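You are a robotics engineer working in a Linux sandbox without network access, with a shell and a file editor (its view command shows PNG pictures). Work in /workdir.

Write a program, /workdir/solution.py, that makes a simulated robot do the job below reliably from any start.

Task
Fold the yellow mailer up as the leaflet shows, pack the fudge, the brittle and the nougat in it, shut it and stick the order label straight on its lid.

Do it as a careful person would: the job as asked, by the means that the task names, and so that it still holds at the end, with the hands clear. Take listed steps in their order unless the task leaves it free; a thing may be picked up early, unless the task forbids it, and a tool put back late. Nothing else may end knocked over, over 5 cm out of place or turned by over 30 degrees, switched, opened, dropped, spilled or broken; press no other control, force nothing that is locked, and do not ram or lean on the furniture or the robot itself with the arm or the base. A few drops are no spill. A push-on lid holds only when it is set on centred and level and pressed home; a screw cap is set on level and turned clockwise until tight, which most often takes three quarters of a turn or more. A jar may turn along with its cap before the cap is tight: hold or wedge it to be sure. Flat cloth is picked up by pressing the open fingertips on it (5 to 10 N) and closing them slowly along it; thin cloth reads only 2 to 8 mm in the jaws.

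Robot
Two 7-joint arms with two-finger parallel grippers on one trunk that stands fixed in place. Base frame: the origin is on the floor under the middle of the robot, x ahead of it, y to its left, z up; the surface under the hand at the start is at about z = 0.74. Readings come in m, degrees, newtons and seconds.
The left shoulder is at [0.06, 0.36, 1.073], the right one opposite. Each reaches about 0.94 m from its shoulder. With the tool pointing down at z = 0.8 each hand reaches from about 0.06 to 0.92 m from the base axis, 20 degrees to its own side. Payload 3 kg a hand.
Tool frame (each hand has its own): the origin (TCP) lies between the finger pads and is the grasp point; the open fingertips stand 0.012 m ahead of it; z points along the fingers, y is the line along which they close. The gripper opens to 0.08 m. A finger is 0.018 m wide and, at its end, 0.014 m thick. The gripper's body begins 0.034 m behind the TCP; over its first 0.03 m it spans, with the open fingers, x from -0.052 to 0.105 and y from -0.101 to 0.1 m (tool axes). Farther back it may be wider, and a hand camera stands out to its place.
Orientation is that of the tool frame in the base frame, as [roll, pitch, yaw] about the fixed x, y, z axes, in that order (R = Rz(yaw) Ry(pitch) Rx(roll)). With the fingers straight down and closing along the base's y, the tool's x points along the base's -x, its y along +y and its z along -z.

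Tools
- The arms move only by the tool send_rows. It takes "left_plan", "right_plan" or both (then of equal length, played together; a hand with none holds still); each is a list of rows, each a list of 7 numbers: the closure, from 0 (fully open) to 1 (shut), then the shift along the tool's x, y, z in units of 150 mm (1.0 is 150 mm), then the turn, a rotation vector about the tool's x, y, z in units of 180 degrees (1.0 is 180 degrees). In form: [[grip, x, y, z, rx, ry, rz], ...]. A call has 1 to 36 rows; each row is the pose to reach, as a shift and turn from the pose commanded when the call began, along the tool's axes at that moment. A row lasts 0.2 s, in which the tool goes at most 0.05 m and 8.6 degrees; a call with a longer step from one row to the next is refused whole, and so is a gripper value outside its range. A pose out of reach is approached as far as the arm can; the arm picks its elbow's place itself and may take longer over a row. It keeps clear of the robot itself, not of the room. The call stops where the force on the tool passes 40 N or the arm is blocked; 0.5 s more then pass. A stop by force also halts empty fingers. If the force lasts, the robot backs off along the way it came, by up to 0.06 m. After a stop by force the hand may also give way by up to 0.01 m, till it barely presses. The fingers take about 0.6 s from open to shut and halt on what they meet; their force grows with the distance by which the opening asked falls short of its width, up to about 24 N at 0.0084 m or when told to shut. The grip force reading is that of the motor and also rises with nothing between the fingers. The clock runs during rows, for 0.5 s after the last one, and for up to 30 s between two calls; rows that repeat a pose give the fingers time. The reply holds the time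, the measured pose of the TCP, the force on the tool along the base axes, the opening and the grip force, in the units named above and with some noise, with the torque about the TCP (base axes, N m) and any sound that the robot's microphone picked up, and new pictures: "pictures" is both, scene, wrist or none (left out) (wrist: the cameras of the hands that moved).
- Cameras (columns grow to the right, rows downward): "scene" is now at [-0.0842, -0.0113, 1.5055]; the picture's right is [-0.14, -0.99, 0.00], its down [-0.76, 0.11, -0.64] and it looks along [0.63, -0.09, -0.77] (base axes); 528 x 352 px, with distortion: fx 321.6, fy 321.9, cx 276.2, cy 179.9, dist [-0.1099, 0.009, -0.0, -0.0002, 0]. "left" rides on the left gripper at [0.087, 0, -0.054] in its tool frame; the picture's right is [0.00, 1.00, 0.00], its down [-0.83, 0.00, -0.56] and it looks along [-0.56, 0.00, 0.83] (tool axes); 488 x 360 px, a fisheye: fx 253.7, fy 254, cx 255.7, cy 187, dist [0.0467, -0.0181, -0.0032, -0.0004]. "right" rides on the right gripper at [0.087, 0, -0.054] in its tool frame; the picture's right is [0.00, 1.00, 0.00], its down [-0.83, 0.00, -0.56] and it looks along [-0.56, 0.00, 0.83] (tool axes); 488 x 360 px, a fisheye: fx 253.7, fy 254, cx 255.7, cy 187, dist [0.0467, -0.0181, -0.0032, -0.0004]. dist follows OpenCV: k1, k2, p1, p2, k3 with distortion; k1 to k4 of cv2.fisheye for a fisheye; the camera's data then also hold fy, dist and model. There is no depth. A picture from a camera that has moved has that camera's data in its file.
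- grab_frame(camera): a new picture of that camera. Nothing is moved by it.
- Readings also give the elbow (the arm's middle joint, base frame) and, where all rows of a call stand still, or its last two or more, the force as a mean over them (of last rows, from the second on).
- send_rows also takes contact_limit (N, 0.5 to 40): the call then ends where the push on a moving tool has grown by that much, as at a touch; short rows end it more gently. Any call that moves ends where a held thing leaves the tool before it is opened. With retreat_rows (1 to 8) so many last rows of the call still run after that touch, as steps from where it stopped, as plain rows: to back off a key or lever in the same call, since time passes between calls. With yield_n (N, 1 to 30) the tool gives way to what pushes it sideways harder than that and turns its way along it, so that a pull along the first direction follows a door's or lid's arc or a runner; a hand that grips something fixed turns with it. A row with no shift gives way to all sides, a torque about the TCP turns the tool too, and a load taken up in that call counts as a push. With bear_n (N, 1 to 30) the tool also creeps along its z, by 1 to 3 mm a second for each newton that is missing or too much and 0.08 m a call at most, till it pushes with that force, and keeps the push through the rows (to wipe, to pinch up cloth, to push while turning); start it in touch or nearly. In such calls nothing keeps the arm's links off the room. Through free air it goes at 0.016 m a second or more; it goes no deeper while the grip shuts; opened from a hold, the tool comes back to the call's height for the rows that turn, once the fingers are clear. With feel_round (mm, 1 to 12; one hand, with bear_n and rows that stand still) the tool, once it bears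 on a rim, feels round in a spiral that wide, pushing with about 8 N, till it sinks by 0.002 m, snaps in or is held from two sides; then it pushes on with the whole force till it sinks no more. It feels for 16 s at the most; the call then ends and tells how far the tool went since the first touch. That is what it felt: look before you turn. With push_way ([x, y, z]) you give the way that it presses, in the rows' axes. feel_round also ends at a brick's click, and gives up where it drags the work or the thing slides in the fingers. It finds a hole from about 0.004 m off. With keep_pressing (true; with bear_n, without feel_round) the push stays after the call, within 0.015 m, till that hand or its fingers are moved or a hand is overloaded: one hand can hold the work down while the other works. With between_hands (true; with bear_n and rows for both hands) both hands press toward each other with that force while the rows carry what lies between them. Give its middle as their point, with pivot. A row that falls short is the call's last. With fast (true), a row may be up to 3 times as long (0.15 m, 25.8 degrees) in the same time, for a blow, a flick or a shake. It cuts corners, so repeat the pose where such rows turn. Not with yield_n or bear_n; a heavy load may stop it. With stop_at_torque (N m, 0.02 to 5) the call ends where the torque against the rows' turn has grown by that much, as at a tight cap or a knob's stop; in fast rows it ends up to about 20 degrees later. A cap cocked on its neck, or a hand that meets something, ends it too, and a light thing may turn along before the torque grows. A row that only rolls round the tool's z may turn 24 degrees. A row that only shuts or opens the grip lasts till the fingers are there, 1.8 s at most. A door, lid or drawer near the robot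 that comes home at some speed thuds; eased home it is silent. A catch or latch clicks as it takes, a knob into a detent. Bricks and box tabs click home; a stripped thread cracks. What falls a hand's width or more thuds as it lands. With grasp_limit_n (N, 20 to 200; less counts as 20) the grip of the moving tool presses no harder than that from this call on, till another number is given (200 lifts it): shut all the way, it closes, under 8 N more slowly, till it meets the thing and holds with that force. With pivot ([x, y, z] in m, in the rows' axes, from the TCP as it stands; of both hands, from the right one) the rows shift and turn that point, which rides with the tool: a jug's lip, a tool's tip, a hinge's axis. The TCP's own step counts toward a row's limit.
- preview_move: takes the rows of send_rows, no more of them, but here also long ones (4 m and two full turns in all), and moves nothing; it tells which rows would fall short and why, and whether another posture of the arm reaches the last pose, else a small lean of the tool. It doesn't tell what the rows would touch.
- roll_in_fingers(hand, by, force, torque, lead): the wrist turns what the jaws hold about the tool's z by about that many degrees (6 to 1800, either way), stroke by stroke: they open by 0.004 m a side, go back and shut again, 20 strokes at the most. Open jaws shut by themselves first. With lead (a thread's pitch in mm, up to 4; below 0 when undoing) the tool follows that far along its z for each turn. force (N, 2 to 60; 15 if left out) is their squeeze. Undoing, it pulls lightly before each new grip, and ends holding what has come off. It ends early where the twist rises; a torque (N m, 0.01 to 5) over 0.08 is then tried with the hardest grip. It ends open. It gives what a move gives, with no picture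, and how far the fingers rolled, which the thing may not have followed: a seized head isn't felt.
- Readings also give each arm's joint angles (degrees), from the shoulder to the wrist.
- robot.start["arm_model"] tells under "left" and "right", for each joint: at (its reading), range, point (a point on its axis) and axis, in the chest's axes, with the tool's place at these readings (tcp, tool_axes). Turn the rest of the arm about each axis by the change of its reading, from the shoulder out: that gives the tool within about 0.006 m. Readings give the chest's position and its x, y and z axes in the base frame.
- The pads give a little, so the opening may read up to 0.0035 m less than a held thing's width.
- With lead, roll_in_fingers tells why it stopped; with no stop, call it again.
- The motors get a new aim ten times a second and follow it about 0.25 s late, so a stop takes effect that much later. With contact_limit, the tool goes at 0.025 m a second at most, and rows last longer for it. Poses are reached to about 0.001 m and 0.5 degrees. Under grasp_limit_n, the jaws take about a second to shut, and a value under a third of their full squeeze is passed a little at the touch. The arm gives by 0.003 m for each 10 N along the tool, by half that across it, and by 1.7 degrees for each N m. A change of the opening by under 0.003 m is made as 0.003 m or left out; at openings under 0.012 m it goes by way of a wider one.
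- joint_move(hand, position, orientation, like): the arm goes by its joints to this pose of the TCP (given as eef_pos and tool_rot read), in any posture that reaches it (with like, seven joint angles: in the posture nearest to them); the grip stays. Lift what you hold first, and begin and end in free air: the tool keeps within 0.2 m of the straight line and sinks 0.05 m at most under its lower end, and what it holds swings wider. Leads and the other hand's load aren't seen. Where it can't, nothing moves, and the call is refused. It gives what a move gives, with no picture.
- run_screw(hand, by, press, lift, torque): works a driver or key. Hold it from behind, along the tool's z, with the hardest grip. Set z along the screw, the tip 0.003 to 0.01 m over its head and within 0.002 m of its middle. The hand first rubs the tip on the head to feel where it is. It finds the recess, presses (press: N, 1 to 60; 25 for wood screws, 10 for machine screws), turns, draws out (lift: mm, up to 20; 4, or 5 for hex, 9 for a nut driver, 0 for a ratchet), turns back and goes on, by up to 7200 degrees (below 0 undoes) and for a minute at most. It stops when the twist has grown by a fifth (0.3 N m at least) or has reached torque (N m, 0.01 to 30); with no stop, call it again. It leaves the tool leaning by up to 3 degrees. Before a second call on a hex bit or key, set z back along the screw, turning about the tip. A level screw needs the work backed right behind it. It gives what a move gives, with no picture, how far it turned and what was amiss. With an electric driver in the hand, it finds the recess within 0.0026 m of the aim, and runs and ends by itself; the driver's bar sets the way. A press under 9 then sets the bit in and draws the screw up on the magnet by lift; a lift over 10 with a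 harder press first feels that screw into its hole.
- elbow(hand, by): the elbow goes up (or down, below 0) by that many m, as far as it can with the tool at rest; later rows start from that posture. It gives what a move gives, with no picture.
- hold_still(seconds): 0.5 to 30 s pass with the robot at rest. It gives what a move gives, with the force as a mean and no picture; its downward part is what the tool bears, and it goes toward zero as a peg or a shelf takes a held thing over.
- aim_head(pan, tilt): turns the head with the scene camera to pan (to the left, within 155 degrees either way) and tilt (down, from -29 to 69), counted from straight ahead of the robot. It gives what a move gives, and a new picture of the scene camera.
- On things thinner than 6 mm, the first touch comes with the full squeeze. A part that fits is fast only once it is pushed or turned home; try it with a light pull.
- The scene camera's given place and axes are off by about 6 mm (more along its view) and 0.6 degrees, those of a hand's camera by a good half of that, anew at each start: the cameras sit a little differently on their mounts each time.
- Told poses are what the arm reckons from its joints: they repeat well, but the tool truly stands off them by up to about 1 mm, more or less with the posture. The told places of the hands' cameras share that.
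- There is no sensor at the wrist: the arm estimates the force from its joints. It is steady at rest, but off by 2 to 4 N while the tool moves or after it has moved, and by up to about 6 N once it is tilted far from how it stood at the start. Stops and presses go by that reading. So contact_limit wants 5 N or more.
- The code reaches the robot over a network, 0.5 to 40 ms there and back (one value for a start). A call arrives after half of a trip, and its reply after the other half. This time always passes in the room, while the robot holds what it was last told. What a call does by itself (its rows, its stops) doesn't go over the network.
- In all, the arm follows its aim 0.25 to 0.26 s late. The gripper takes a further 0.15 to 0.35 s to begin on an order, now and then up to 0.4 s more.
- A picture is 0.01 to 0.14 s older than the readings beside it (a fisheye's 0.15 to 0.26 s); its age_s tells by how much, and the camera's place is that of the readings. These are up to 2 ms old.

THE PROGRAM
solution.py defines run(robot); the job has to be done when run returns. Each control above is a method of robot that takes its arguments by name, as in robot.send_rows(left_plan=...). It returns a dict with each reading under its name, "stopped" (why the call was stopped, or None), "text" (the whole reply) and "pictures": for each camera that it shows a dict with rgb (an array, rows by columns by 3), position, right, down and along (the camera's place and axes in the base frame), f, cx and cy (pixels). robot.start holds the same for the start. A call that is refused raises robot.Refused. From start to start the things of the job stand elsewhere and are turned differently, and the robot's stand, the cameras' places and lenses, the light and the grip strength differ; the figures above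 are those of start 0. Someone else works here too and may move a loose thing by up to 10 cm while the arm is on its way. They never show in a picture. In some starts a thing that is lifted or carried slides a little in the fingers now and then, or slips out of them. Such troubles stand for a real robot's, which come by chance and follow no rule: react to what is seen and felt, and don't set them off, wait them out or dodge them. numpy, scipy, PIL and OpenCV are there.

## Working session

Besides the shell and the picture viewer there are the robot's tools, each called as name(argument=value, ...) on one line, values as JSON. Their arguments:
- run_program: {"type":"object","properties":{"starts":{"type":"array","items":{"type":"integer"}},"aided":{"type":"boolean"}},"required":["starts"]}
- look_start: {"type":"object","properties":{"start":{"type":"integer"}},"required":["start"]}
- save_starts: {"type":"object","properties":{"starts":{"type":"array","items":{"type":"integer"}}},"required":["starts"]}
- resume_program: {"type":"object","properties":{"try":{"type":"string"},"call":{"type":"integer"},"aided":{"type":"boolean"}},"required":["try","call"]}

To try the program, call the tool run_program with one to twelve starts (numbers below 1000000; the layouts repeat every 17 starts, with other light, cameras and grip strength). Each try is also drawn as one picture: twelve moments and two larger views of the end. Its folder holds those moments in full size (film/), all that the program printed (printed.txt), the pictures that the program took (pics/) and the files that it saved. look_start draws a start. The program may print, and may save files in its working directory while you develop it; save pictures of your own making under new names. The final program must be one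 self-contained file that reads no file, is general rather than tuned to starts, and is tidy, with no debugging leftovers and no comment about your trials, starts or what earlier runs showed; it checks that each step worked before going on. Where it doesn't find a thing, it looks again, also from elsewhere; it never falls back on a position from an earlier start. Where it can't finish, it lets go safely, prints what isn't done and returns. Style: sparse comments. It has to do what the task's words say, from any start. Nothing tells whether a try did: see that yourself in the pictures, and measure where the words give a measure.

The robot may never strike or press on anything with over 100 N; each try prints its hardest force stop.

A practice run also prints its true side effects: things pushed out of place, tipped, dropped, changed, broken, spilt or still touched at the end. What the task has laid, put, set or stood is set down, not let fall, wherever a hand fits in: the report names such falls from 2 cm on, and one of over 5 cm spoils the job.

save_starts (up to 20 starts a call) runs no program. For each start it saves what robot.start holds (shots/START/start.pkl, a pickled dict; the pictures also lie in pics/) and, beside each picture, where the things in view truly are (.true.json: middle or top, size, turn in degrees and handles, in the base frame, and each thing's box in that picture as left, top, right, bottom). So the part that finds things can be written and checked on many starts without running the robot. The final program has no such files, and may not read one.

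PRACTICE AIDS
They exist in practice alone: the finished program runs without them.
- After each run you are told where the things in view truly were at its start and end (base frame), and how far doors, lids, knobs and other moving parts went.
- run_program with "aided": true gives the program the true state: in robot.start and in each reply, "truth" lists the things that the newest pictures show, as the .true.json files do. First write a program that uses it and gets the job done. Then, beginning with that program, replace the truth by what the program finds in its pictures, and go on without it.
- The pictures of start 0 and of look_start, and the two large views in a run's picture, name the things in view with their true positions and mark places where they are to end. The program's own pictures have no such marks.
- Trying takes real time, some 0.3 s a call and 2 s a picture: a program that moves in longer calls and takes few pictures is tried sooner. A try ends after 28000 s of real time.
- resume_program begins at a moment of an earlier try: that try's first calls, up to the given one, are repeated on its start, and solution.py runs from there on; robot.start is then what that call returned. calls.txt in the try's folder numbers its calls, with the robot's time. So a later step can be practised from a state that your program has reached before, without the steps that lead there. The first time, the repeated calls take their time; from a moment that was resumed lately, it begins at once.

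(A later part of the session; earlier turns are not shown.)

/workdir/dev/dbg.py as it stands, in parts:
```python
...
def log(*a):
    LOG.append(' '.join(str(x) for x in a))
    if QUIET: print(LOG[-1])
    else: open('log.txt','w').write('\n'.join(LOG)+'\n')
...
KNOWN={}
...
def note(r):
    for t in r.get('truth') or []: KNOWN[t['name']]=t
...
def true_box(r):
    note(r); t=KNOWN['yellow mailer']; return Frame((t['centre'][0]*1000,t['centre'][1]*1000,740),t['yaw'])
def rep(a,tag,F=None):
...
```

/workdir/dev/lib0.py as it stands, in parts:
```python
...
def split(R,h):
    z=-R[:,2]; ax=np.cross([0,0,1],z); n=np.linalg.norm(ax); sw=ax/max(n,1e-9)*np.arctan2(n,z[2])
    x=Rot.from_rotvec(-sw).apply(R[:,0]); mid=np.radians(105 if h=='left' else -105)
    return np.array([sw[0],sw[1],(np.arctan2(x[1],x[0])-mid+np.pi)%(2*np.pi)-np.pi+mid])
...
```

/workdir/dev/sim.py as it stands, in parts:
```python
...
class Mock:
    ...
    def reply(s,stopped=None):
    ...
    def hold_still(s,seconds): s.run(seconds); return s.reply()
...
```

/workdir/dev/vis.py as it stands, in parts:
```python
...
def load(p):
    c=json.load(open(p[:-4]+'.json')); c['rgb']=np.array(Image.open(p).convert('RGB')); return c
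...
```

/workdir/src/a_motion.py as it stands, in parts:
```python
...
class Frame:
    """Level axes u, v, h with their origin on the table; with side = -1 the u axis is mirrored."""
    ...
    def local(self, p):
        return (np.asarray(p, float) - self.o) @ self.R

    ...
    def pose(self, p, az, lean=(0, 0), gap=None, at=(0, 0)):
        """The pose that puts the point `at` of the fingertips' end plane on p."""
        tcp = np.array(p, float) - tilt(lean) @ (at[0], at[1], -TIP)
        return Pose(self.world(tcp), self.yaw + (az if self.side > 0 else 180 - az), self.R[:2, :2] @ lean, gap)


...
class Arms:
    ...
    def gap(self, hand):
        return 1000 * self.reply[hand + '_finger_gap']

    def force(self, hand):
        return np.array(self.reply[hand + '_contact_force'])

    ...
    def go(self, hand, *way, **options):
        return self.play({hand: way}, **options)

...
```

resume_program(try="048_start9", call=183, aided=true)

```text
start 9: the program ran to its end; ended at 521 s after 25 calls; force stops 1, the hardest at 40 N; side effects: none; picture: runs/049_start9/film.png
truly, at the start (base frame, m): yellow mailer middle [0.629, -0.001, 0.741], turned -172.0 degrees; fudge middle [0.499, 0.239, 0.748], turned 129.0 degrees; yellow mailer inside top [0.629, -0.005, 0.743], turned -172.0 degrees; brittle middle [0.656, 0.316, 0.748], turned -70.0 degrees; nougat middle [0.496, 0.387, 0.748], turned 102.0 degrees; order label middle [0.46, -0.359, 0.815], turned -112.0 degrees; yellow mailer right back ear middle [0.522, -0.105, 0.741], turned to 0.0 degrees (shut 90.0, open 0.0); yellow mailer right lid wing middle [0.547, -0.192, 0.741], turned to 0.0 degrees (shut 90.0, open 0.0); yellow mailer right outer wall middle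 [0.502, -0.02, 0.741], turned to -0.0 degrees (shut 90.0, open 0.0); yellow mailer back wall middle [0.642, -0.089, 0.741], turned to -0.0 degrees (shut 90.0, open 0.0); yellow mailer right wall top middle [0.469, -0.025, 0.741], turned to 0.0 degrees (shut 90.0, open 0.0); yellow mailer right inner wall middle [0.437, -0.029, 0.741], turned to 0.0 degrees (shut 90.0, open 0.0); yellow mailer lid middle [0.654, -0.175, 0.741], turned to -0.0 degrees (shut 90.0, open 0.0); yellow mailer right front ear middle [0.496, 0.068, 0.741], turned to -0.0 degrees (shut 90.0, open 0.0); yellow mailer tuck flap middle [0.666, -0.257, 0.741], turned to -0.0 degrees (shut 90.0, open 0.0); yellow mailer front wall middle [0.616, 0.086, 0.741], turned to 0.0 degrees (shut 90.0, open 0.0)
truly, at the end (base frame, m): yellow mailer middle [0.618, 0.0, 0.741], turned -90.0 degrees; fudge middle [0.617, -0.046, 0.751], turned 179.0 degrees; yellow mailer inside top [0.622, 0.0, 0.743], turned -90.0 degrees; order label middle [0.46, -0.36, 0.815], turned -112.0 degrees; label feeder middle [0.5, -0.375, 0.777], turned -112.0 degrees; yellow mailer left wall top middle [0.618, 0.095, 0.8], turned to 92.1 degrees (shut 90.0, open 0.0); yellow mailer left front ear middle [0.585, 0.095, 0.77], turned to 89.5 degrees (shut 90.0, open 0.0); yellow mailer left outer wall middle [0.618, 0.098, 0.771], turned to 89.5 degrees (shut 90.0, open 0.0); yellow mailer left inner wall middle [0.618, 0.091, 0.771], turned to 87.2 degrees (shut 90.0, open 0.0); yellow mailer left lid wing middle [0.618, 0.086, 0.776], turned to 91.3 degrees (shut 90.0, open 0.0); yellow mailer left back ear middle [0.65, 0.095, 0.769], turned to 89.5 degrees (shut 90.0, open 0.0); yellow mailer lid middle [0.618, 0.0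, 0.798], turned to 91.2 degrees (shut 90.0, open 0.0); yellow mailer front wall middle [0.558, 0.0, 0.771], turned to 89.3 degrees (shut 90.0, open 0.0); yellow mailer tuck flap middle [0.561, 0.0, 0.77], turned to 88.4 degrees (shut 90.0, open 0.0); yellow mailer back wall middle [0.676, -0.001, 0.771], turned to 91.2 degrees (shut 90.0, open 0.0); yellow mailer right wall top middle [0.617, -0.096, 0.801], turned to 87.5 degrees (shut 90.0, open 0.0)
truly, parts that move: yellow mailer right back ear turns from 90 (shut) to 0 (open) degrees: 0 at the start, 0 to 0 on the way, 0 at the end; yellow mailer right lid wing turns from 90 (shut) to 0 (open) degrees: 0 at the start, -1.2 to 158.1 on the way, 91 at the end; yellow mailer right outer wall turns from 90 (shut) to 0 (open) degrees: -0 at the start, -0 to 90.4 on the way, 89.5 at the end; yellow mailer back wall turns from 90 (shut) to 0 (open) degrees: -0 at the start, -0 to 91.3 on the way, 91.2 at the end; yellow mailer right wall top turns from 90 (shut) to 0 (open) degrees: 0 at the start, 0 to 88.9 on the way, 87.5 at the end; yellow mailer right inner wall turns from 90 (shut) to 0 (open) degrees: 0 at the start, 0 to 91.8 on the way, 91.8 at the end; yellow mailer lid turns from 90 (shut) to 0 (open) degrees: -0 at the start, -26.9 to 91.2 on the way, 91.2 at the end; yellow mailer right front ear turns from 90 (shut) to 0 (open) degrees: -0 at the start, -0 to 89.9 on the way, 89.5 at the end
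```

```bash
cd /workdir; W=200 ./lf 9 p | sed -E 's/ (lwt|liw|riw|rwt|llw|rlw)=(8[6-9]|9[0-3])//g'; ls runs/049_start9/pics
```

```text
/workdir/runs/049_start9
on! 461.0 tf=61 l=-12 bw=89 L[-95.1,-37.1,46.6] F[-0.9,1.3,5.9] g9.7/28 right hand out of reach, approached as far as the arm can: row 8 (row 8: the arm is s
p110! 463.9 tf=101 l=-12 L[-95.1,-37.1,46.6] F[-1.2,1.4,6.0] g9.7/28 R[19.1,96.3,178.3] F[0.4,1.0,5.5] g65.1/1 
tent! 466.7 tf=108 l=-1.2 L[-95.0,-37.1,46.6] F[-1.1,1.7,5.5] g9.7/28 R[18.9,51.2,179.9] F[0.8,3.1,5.6] g29.8/0 
span! 468.5 tf=110 L[-95.2,-37.1,46.6] F[-0.4,1.8,6.3] g9.7/28 R[20.0,52.7,169.7] F[2.0,-0.1,4.7] g34.4/1 
free 471.6 tf=109 bw=91 L[-225.1,-77.9,162.0] F[0.2,2.1,-0.3] g39.7/0 R[19.5,51.7,169.5] F[0.2,0.1,5.8] g34.4/2 
l40! 474.9 tf=116 l=35 bw=91 L[-223.9,-73.0,162.2] F[0.2,1.7,0.4] g39.7/0 R[20.0,-11.4,139.5] F[2.1,1.2,6.6] g34.7/3 
l58! 476.6 tf=116 l=55 bw=91 L[-223.9,-75.0,162.1] F[0.3,1.8,0.3] g39.7/0 R[19.6,-34.2,111.9] F[0.3,-0.3,3.4] g34.9/2 
l64! 477.5 tf=115 l=61 bw=91 L[-223.9,-75.9,162.1] F[0.4,1.9,0.3] g39.7/0 R[19.9,-39.3,102.1] F[1.0,-0.4,3.5] g34.9/3 
l70! 478.4 tf=114 l=67 bw=91 L[-223.9,-77.9,162.1] F[0.4,1.8,0.3] g39.7/0 R[20.1,-44.4,91.1] F[-0.7,2.1,2.9] g34.9/3 
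open! 480.3 tf=103 l=67 bw=91 L[-223.9,-69.9,162.1] F[0.3,1.8,0.3] g39.7/0 R[19.4,-52.4,99.8] F[0.8,3.2,3.5] g70.8/1 
l88! 482.2 tf=94 l=85 bw=91 L[-223.9,-69.9,162.1] F[0.6,1.6,0.4] g39.7/0 R[19.6,-56.9,75.3] F[0.6,-1.9,3.3] g70.1/0 
home! 484.1 tf=88 l=91 bw=91 L[-223.9,-70.0,162.1] F[0.6,1.6,0.4] g39.7/0 R[19.3,-57.1,67.4] F[1.0,-0.6,4.3] g70.3/0 
up 490.0 l=91 tf=88 L[-223.9,-69.7,162.0] F[0.4,2.5,0.0] g39.7/0 R[20.3,-57.2,151.8] F[1.0,1.5,0.4] g70.3/0 
shut! 510.6 l=91 tf=88 L[-223.9,-69.9,162.1] F[0.0,1.8,0.3] g39.7/0 R[19.8,-57.4,151.7] F[1.1,1.3,0.7] g70.3/0 
246_right.json
246_right.png
248_right.json
248_right.png
250_right.json
250_right.png
252_right.json
252_right.png
253_scene.json
253_scene.png
```

```bash
cd /workdir; python - <<'E'
from PIL import Image
import numpy as np
P='runs/049_start9/pics/'
I=[Image.open(P+f'{n}_right.png').convert('RGB').resize((732,540),Image.LANCZOS) for n in(246,248,250,252)]
o=Image.new('RGB',(1464,1080))
for k,i in enumerate(I): o.paste(i,(k%2*732,k//2*540))
o.save('v/a.png')
E
python - <<'E'
import json
for t in json.load(open('/workdir/shots/9/pics/'+sorted(__import__('os').listdir('/workdir/shots/9/pics'))[-1])) if 0 else []: pass
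import glob
for f in glob.glob('/workdir/shots/9/pics/*scene.true.json'):
    d=json.load(open(f)); d=d if isinstance(d,list) else d.get('things',d)
    for t in d:
        if 'label' in t['name'] or 'leaf' in t['name']: print(t)
E
```

```text
{'name': 'order label', 'centre': [0.46, -0.359, 0.815], 'size': [0.056, 0.08, 0.0], 'yaw': -112.0, 'tilt': 0, 'foot_top_z': [0.815, 0.816], 'box': [380, 182, 402, 207]}
```

View /workdir/v/a.png

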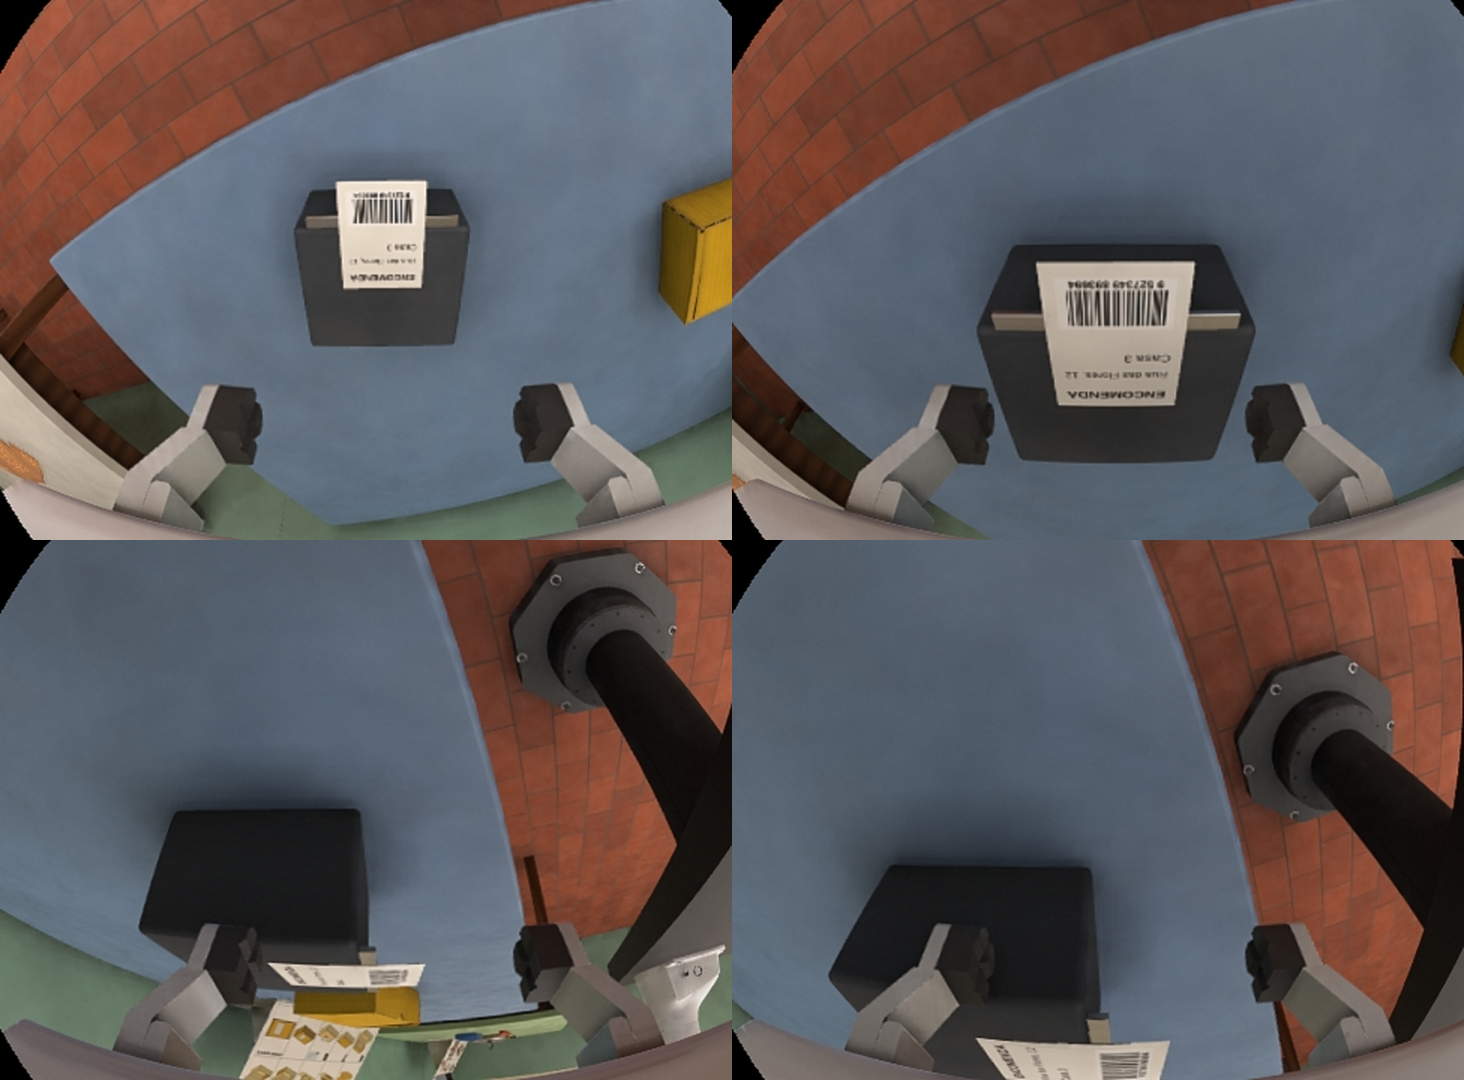

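```bash
cd /workdir; cat > dev/x5.py <<'E'
def lab(a, F, tag):
    a.reply = a.robot.hold_still(seconds=0.5); r = a.robot.grab_frame(camera='left'); note(r); r = a.robot.grab_frame(camera='scene'); note(r)
    t = KNOWN['order label']; log(tag, np.round(F.local(np.array(t['centre']) * 1000), 1), {k: v for k, v in t.items() if k not in ('name', 'centre', 'box')}, a.force('right'), a.gap('right'), a.reply['text'][-200:] if 'heard' in a.reply['text'] else '')
def run(robot):
    a = Arms(robot); B = true_box(a.reply); a.aim['left'].gap = 40; a.aim['right'].gap = 70
    F = Frame((460, -359.5, 740), -112)
    at = lambda v, h, gap, F=F, u=0: F.pose((u, v, h), 0, (0, -54), gap)
    a.go('right', B.pose((100, -50, 200), 0), at(-70, 150, 30)); rep(a, 'pre', F)
    a.go('left', B.pose((0, -100, 250), 0), F.pose((-150, 0, 140), 180, (-35, 0))); rep(a, 'cam', F)
    a.go('right', at(-60, 76, 30)); a.go('right', at(-28, 76, 30), step=8); rep(a, 'astride', F); lab(a, F, 'astride')
    a.go('right', *[at(-28, 76, g) for g in (22, 14, 7, 0, 0, 0)]); rep(a, 'shut', F); lab(a, F, 'shut')
    a.go('right', at(-25, 90, 0), step=4); rep(a, 'up', F); lab(a, F, 'up')
    a.go('right', at(-14, 115, 0), step=4); rep(a, 'up', F); lab(a, F, 'up2')
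    a.go('right', at(-14, 150, 0), step=6); rep(a, 'up', F); lab(a, F, 'up3')
    a.go('left', B.pose((-100, -100, 250), 0), B.pose((-130, 0, 130), 180, (-35, 0)))
    a.go('right', at(-20, 150, 0, B, 24)); rep(a, 'over', B); lab(a, B, 'over')
E
cat src/a_motion.py dev/dbg.py dev/g1.py dev/h1.py dev/x5.py > solution.py; grep " 510.6 " runs/049_start9/calls.txt; python - <<'E'
import json,glob
for s in range(17):
    for f in glob.glob(f'/workdir/shots/{s}/pics/*scene.true.json'):
        d=json.load(open(f)); d=d if isinstance(d,list) else d.get('things',d)
        print(s,[(t['centre'][:2],t['yaw']) for t in d if 'order' in t['name']],end=' ')
E
```

```text
199 510.6 s hold_still
0 [([0.476, -0.45], -90.0)] 1 [([0.411, -0.335], -90.0)] 2 [([0.62, -0.479], -62.0)] 3 [([0.496, -0.343], -89.0)] 4 [([0.695, -0.242], -107.0)] 5 [([0.581, -0.374], -67.0)] 6 [([0.699, -0.276], -83.0)] 7 [([0.634, -0.478], -111.0)] 8 [([0.624, -0.232], -113.0)] 9 [([0.46, -0.359], -112.0)] 10 [([0.646, -0.436], -65.0)] 11 [([0.65, -0.382], -55.0)] 12 [([0.686, -0.4], -57.0)] 13 [([0.351, -0.399], -67.0)] 14 [([0.578, -0.385], -61.0)] 15 [([0.586, -0.423], -99.0)] 16 [([0.619, -0.331], -86.0)] 
```

resume_program(try="049_start9", call=199, aided=true)

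```text
start 9: the program ran to its end; ended at 555 s after 32 calls; force stops 0; side effects: sw label is still touched; picture: runs/050_start9/film.png
truly, at the start (base frame, m): yellow mailer middle [0.629, -0.001, 0.741], turned -172.0 degrees; fudge middle [0.499, 0.239, 0.748], turned 129.0 degrees; yellow mailer inside top [0.629, -0.005, 0.743], turned -172.0 degrees; brittle middle [0.656, 0.316, 0.748], turned -70.0 degrees; nougat middle [0.496, 0.387, 0.748], turned 102.0 degrees; order label middle [0.46, -0.359, 0.815], turned -112.0 degrees; yellow mailer right back ear middle [0.522, -0.105, 0.741], turned to 0.0 degrees (shut 90.0, open 0.0); yellow mailer right lid wing middle [0.547, -0.192, 0.741], turned to 0.0 degrees (shut 90.0, open 0.0); yellow mailer right outer wall middle [0.502, -0.02, 0.741], turned to -0.0 degrees (shut 90.0, open 0.0); yellow mailer back wall middle [0.642, -0.089, 0.741], turned to -0.0 degrees (shut 90.0, open 0.0); yellow mailer right wall top middle [0.469, -0.025, 0.741], turned to 0.0 degrees (shut 90.0, open 0.0); yellow mailer right inner wall middle [0.437, -0.029, 0.741], turned to 0.0 degrees (shut 90.0, open 0.0); yellow mailer lid middle [0.654, -0.175, 0.741], turned to -0.0 degrees (shut 90.0, open 0.0); yellow mailer right front ear middle [0.496, 0.068, 0.741], turned to -0.0 degrees (shut 90.0, open 0.0); yellow mailer tuck flap middle [0.666, -0.257, 0.741], turned to -0.0 degrees (shut 90.0, open 0.0); yellow mailer front wall middle [0.616, 0.086, 0.741], turned to 0.0 degrees (shut 90.0, open 0.0)
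truly, at the end (base frame, m): yellow mailer middle [0.618, 0.0, 0.741], turned -90.0 degrees; order label middle [0.618, -0.024, 0.872], turned -90.0 degrees; yellow mailer left wall top middle [0.618, 0.095, 0.8], turned to 92.1 degrees (shut 90.0, open 0.0); yellow mailer lid middle [0.618, 0.0, 0.798], turned to 91.2 degrees (shut 90.0, open 0.0); yellow mailer left lid wing middle [0.618, 0.086, 0.776], turned to 91.3 degrees (shut 90.0, open 0.0); yellow mailer left outer wall middle [0.618, 0.098, 0.771], turned to 89.5 degrees (shut 90.0, open 0.0); yellow mailer left inner wall middle [0.618, 0.091, 0.771], turned to 87.2 degrees (shut 90.0, open 0.0); yellow mailer right wall top middle [0.617, -0.096, 0.801], turned to 87.5 degrees (shut 90.0, open 0.0); yellow mailer front wall middle [0.558, 0.0, 0.771], turned to 89.3 degrees (shut 90.0, open 0.0); yellow mailer tuck flap middle [0.561, 0.0, 0.77], turned to 88.4 degrees (shut 90.0, open 0.0); yellow mailer right lid wing middle [0.618, -0.087, 0.776], turned to 91.0 degrees (shut 90.0, open 0.0); yellow mailer right inner wall middle [0.617, -0.092, 0.772], turned to 91.8 degrees (shut 90.0, open 0.0); yellow mailer right front ear middle [0.584, -0.095, 0.77], turned to 89.5 degrees (shut 90.0, open 0.0); yellow mailer right outer wall middle [0.617, -0.099, 0.771], turned to 89.5 degrees (shut 90.0, open 0.0); yellow mailer back wall middle [0.676, -0.001, 0.771], turned to 91.2 degrees (shut 90.0, open 0.0); leaflet middle [0.926, 0.328, 0.873], turned -81.0 degrees
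truly, parts that move: yellow mailer right back ear turns from 90 (shut) to 0 (open) degrees: 0 at the start, 0 to 89.5 on the way, 89.5 at the end; yellow mailer right lid wing turns from 90 (shut) to 0 (open) degrees: 0 at the start, 0 to 91.1 on the way, 91 at the end; yellow mailer right outer wall turns from 90 (shut) to 0 (open) degrees: -0 at the start, -0 to 89.5 on the way, 89.5 at the end; yellow mailer back wall turns from 90 (shut) to 0 (open) degrees: -0 at the start, -0 to 91.3 on the way, 91.2 at the end; yellow mailer right wall top turns from 90 (shut) to 0 (open) degrees: 0 at the start, 0 to 87.5 on the way, 87.5 at the end; yellow mailer right inner wall turns from 90 (shut) to 0 (open) degrees: 0 at the start, 0 to 91.8 on the way, 91.8 at the end; yellow mailer lid turns from 90 (shut) to 0 (open) degrees: -0 at the start, -12.5 to 91.2 on the way, 91.2 at the end; yellow mailer right front ear turns from 90 (shut) to 0 (open) degrees: -0 at the start, -0 to 89.5 on the way, 89.5 at the end
```

```bash
cd /workdir; W=330 ./lf 9 p | sed -E 's/ (lwt|liw|riw|rwt|llw|rlw|bw|l|tf)=(8[6-9]|9[0-3])//g'; cat > dev/sheet.py <<'E'
import sys,glob
from PIL import Image
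d=sorted(glob.glob('/workdir/runs/*_start'+sys.argv[1]))[-1]; F=sorted(glob.glob(d+'/pics/*'+sys.argv[2]+'.png')); cols=int(sys.argv[3]) if len(sys.argv)>3 else 3
if len(sys.argv)>4: F=eval('F['+sys.argv[4]+']')
I=[Image.open(f).convert('RGB') for f in F]; w,h=max(i.size[0] for i in I),max(i.size[1] for i in I)
o=Image.new('RGB',(w*cols,h*-(-len(I)//cols)))
for k,i in enumerate(I): o.paste(i,(k%cols*w,k//cols*h))
o.save('/workdir/v/a.png'); print([f.split('/')[-1][:-4] for f in F])
E
python dev/sheet.py 9 left
```

```text
/workdir/runs/050_start9
pre 514.4 L[-574.0,-136.9,162.2] F[-1.4,1.9,0.8] g39.7/0 R[-0.5,-79.6,158.3] F[-1.1,1.8,1.0] g30.4/0 
cam 524.8 L[-157.2,0.2,148.0] F[-3.7,2.9,-0.3] g39.7/0 R[-0.4,-79.4,158.1] F[-1.0,1.1,0.2] g30.4/0 
astride 527.1 L[-157.1,-0.2,148.2] F[-2.2,2.7,-0.3] g39.7/0 R[0.2,-37.9,83.4] F[0.4,-0.3,1.2] g30.4/0 
astride [ 0.5 0.2 75. ] {'size': [0.056, 0.08, 0.0], 'yaw': -112.0, 'tilt': 0, 'foot_top_z': [0.815, 0.816]} [-0.1 -0.4 1.7] 30.4 
shut 530.3 L[-156.8,-0.4,148.2] F[-2.3,3.0,0.2] g39.7/0 R[0.2,-35.5,89.2] F[0.9,2.0,19.2] g0.8/27 
shut [ 0.1 1.1 83. ] {'size': [0.056, 0.08, 0.0], 'yaw': -112.0, 'tilt': 0, 'foot_top_z': [0.815, 0.83]} [ 2.4 -1.1 19.1] 0.6 
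up 532.6 L[-156.7,-0.2,148.1] F[-2.2,2.9,0.3] g39.7/0 R[-0.0,-34.6,97.3] F[0.0,2.1,0.5] g0.4/28 
up [ 0.1 1.1 87. ] {'size': [0.056, 0.08, 0.0], 'yaw': -112.0, 'tilt': 14, 'foot_top_z': [0.815, 0.838]} [ 1.7 -0.7 0.6] 0.4 
up 535.5 L[-156.8,-0.1,148.1] F[-2.5,3.2,0.7] g39.7/0 R[0.4,-24.0,122.6] F[-2.1,0.8,-0.7] g0.4/28 
up2 [ 0.1 6.5 99. ] {'size': [0.056, 0.08, 0.0], 'yaw': -112.0, 'tilt': 37, 'foot_top_z': [0.815, 0.863]} [ 1.5 1.8 -0.7] 0.4 
up 538.3 L[-156.8,-0.3,148.1] F[-2.3,2.6,0.7] g39.7/0 R[-0.1,-24.3,157.8] F[-0.8,1.7,0.5] g0.4/28 
up3 [ 0.4 5.6 133. ] {'size': [0.056, 0.08, 0.0], 'yaw': -112.0, 'tilt': 41, 'foot_top_z': [0.847, 0.898]} [1.9 0.2 0.4] 0.4 
over 554.0 L[-136.7,-0.3,139.9] F[-0.5,3.9,-1.0] g39.7/0 R[24.6,-29.6,157.3] F[0.5,1.4,0.6] g0.4/28 
over [ 24. -0. 132.] {'size': [0.056, 0.08, 0.0], 'yaw': -90.0, 'tilt': 41, 'foot_top_z': [0.847, 0.898]} [ 1. -0.8 1.1] 0.4 
['254_left', '258_left', '262_left', '266_left', '270_left', '277_left']
```

View /workdir/v/a.png

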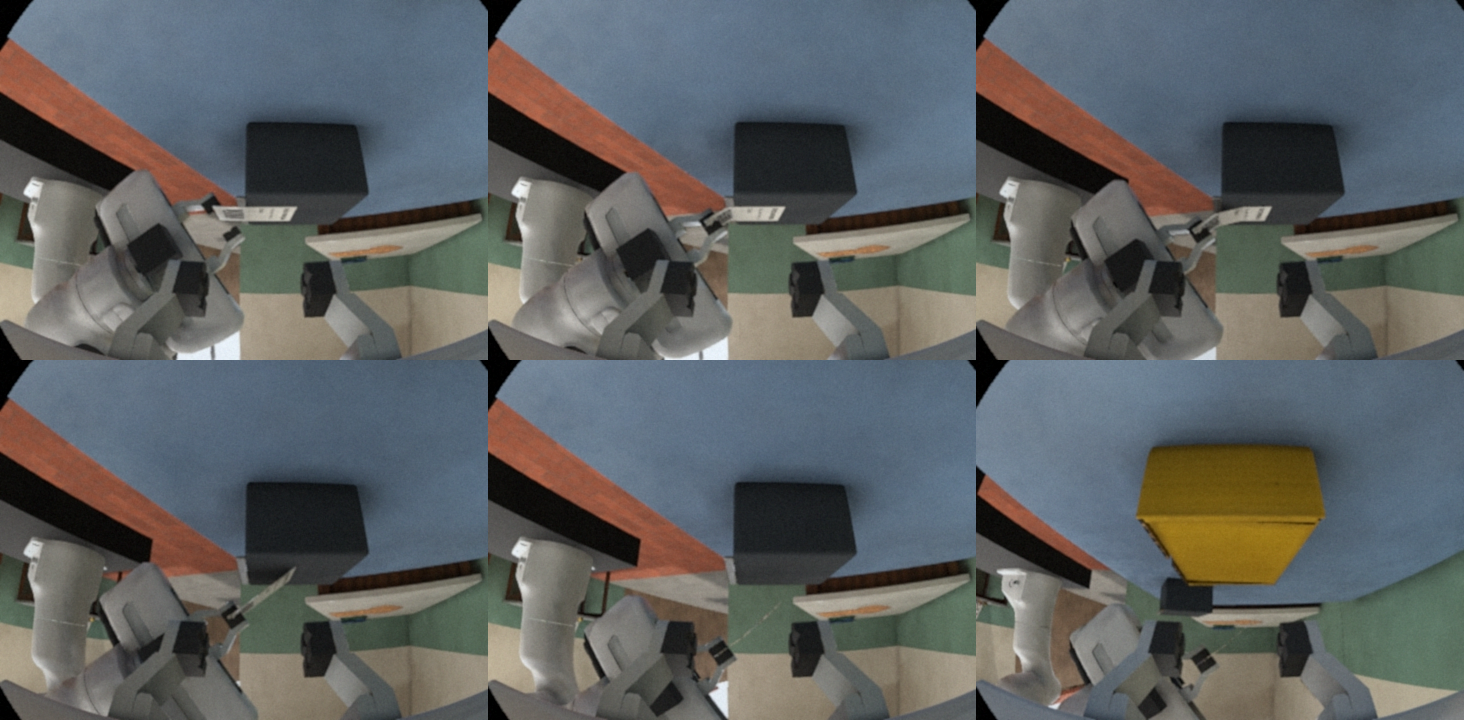

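```bash
cd /workdir; ls; ls src dev runs | head -100; wc -l src/* dev/*.py; cat src/a_motion.py
```

```text
dev
lf
lg
pics
runs
shots
solution.py
src
start0
v
dev:
dbg.py
e1.py
e10.py
e11.py
e12.py
e13.py
e14.py
e15.py
e16.py
e2.py
e3.py
e4.py
e5.py
e6.py
e7.py
e8.py
e9.py
exp.py
f.sh
f1.py
f2.py
f3.py
f4.py
g.sh
g1.py
h1.py
kin.py
lib0.py
m.py
o1.py
r.py
sheet.py
sim.py
t0.py
t1.py
t2.py
t3.py
t4.py
t5.py
top.py
vis.py
x1.py
x2.py
x3.py
x4.py
x5.py

runs:
003_start13
004_start1
005_start1
006_start1
007_start1
007_start14
008_start1
008_start14
008_start6
009_start14
009_start3
009_start6
010_start1
010_start8
011_start14
012_start14
012_start2
012_start6
013_start14
013_start6
014_start14
014_start6
015_start6
016_start7
017_start16
018_start16
019_start16
020_start14
020_start6
021_start3
021_start8
022_start3
022_start8
023_start9
025_start26
025_start43
025_start60
025_start9
026_start43
026_start9
027_start26
027_start60
027_start9
028_start43
028_start9
029_start43
029_start9
030_start43
030_start9
031_start9
032_start9
  155 src/a_motion.py
   25 dev/dbg.py
   13 dev/e1.py
   43 dev/e10.py
   29 dev/e11.py
   34 dev/e12.py
   33 dev/e13.py
   17 dev/e14.py
   13 dev/e15.py
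   17 dev/e16.py
   21 dev/e2.py
   38 dev/e3.py
   25 dev/e4.py
   38 dev/e5.py
   27 dev/e6.py
   52 dev/e7.py
   46 dev/e8.py
   65 dev/e9.py
   32 dev/exp.py
   20 dev/f1.py
   59 dev/f2.py
   26 dev/f3.py
   62 dev/f4.py
  121 dev/g1.py
   95 dev/h1.py
   21 dev/kin.py
   56 dev/lib0.py
    7 dev/m.py
   16 dev/o1.py
    9 dev/r.py
    8 dev/sheet.py
  180 dev/sim.py
    7 dev/t0.py
    3 dev/t1.py
    3 dev/t2.py
    4 dev/t3.py
    4 dev/t4.py
   17 dev/t5.py
   12 dev/top.py
   26 dev/vis.py
    9 dev/x1.py
   16 dev/x2.py
    8 dev/x3.py
    7 dev/x4.py
   16 dev/x5.py
 1535 total
"""Folds the mailer, packs the three sweets, shuts it and labels it. Lengths in mm, angles in degrees."""
import cv2
import numpy as np
from scipy import ndimage, optimize
from scipy.spatial.transform import Rotation

HANDS = ('left', 'right')
OTHER = {'left': 'right', 'right': 'left'}
TIP = 12.2
FINGER = 14.5
FLIP = np.diag([1., -1., -1.])


class Failed(Exception):
    pass


def sin(a):
    return np.sin(np.radians(a))


def cos(a):
    return np.cos(np.radians(a))


def wrap(a, span=360):
    return (a + span / 2) % span - span / 2


def heading(v):
    return np.degrees(np.arctan2(v[1], v[0]))


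def turn(vector):
    return cv2.Rodrigues(np.radians(np.asarray(vector, float)))[0]


def spin(a):
    return turn((0, 0, a))


def tilt(lean):
    return turn((-lean[1], lean[0], 0))


class Pose:
    """A TCP place, the hand camera's bearing, the way the hand leans, and the jaws' opening."""

    def __init__(self, p, az, lean=(0, 0), gap=None):
        self.p, self.az, self.lean, self.gap = np.array(p, float), az, np.array(lean, float), gap

    @property
    def R(self):
        return tilt(self.lean) @ spin(self.az) @ FLIP

    def but(self, shift=(0, 0, 0), **changes):
        return Pose(**{**vars(self), 'p': self.p + shift, **changes})


class Frame:
    """Level axes u, v, h with their origin on the table; with side = -1 the u axis is mirrored."""

    def __init__(self, origin, yaw, side=1):
        self.o, self.yaw, self.side = np.array(origin, float), wrap(yaw), side
        self.R = spin(yaw) * (side, 1, 1)

    def world(self, p):
        return self.o + np.asarray(p, float) @ self.R.T

    def local(self, p):
        return (np.asarray(p, float) - self.o) @ self.R

    def sub(self, u, v, yaw=0):
        return Frame(self.world((u, v, 0)), self.yaw + self.side * yaw, self.side)

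    def half(self, side):
        return Frame(self.o, self.yaw, side)

    def pose(self, p, az, lean=(0, 0), gap=None, at=(0, 0)):
        """The pose that puts the point `at` of the fingertips' end plane on p."""
        tcp = np.array(p, float) - tilt(lean) @ (at[0], at[1], -TIP)
        return Pose(self.world(tcp), self.yaw + (az if self.side > 0 else 180 - az), self.R[:2, :2] @ lean, gap)


def unwind(hand, az):
    middle = 113 if hand == 'left' else -113
    return middle + wrap(az - middle)


class Arms:
    def __init__(self, robot):
        self.robot, self.reply = robot, robot.start
        self.aim = {hand: self.measured(hand) for hand in HANDS}

    def gap(self, hand):
        return 1000 * self.reply[hand + '_finger_gap']

    def force(self, hand):
        return np.array(self.reply[hand + '_contact_force'])

    def measured(self, hand):
        R = Rotation.from_euler('xyz', self.reply[hand + '_tool_rot'], degrees=True).as_matrix()
        up = -R[:, 2]
        lean = up[:2] / max(np.hypot(*up[:2]), 1e-9) * np.degrees(np.arccos(min(1, up[2])))
        az = heading(tilt(lean).T @ R[:, 0])
        return Pose(1000 * np.array(self.reply[hand + '_eef_pos']), az, lean, self.gap(hand))

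    def rows(self, hand, poses):
        p, R = self.aim[hand].p, self.aim[hand].R
        return [[float(np.clip(1 - q.gap / 80, 0, 1)), *map(float, (q.p - p) @ R / 150),
                 *map(float, Rotation.from_matrix(R.T @ q.R).as_rotvec() / np.pi)] for q in poses]

    def interpolate(self, ways, step, swing):
        last = {hand: self.aim[hand] for hand in ways}
        paths = {hand: [] for hand in ways}
        for i in range(max(map(len, ways.values()))):
            legs, n = {}, 1
            for hand, way in ways.items():
                a, b = last[hand], way[min(i, len(way) - 1)]
                a = a.but(az=unwind(hand, a.az))
                b = b.but(az=unwind(hand, b.az), gap=a.gap if b.gap is None else b.gap)
                angle = abs(b.az - a.az) + np.linalg.norm(b.lean - a.lean)
                n = max(n, int(np.ceil(max(np.linalg.norm(b.p - a.p) / step, angle / swing) - 1e-6)))
                legs[hand], last[hand] = (a, b), b
            for hand, (a, b) in legs.items():
                paths[hand] += [Pose(a.p + t * (b.p - a.p), a.az + t * (b.az - a.az), a.lean + t * (b.lean - a.lean),
                                     a.gap + t * (b.gap - a.gap)) for t in np.arange(1, n + 1) / n]
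        return paths

    def play(self, ways, step=45, swing=8.3, **options):
        """Moves each hand through its poses, in step with the other. False if the move was cut short."""
        paths = self.interpolate(ways, step, swing)
        total = len(next(iter(paths.values())))
        size = 20 if any(np.ptp([q.az for q in path]) > 150 for path in paths.values()) else 36
        for i in range(0, total, size):
            plans = {hand + '_plan': self.rows(hand, path[i:i + size]) for hand, path in paths.items()}
            self.reply = self.robot.send_rows(**plans, **options)
            for hand, path in paths.items():
                self.aim[hand] = path[i:i + size][-1]
            short = 'as far as the arm can' in self.reply['text']
            if short or self.reply['stopped']:
                for hand in HANDS if self.reply['stopped'] else paths:
                    self.aim[hand] = self.measured(hand).but(gap=self.aim[hand].gap)
                return False
        return True

    def go(self, hand, *way, **options):
        return self.play({hand: way}, **options)

    def grip(self, hand, gap, **options):
        pose = self.aim[hand].but(gap=gap)
        return self.go(hand, pose, pose, **options)

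    def wait(self, seconds):
        self.reply = self.robot.hold_still(seconds=seconds)
```

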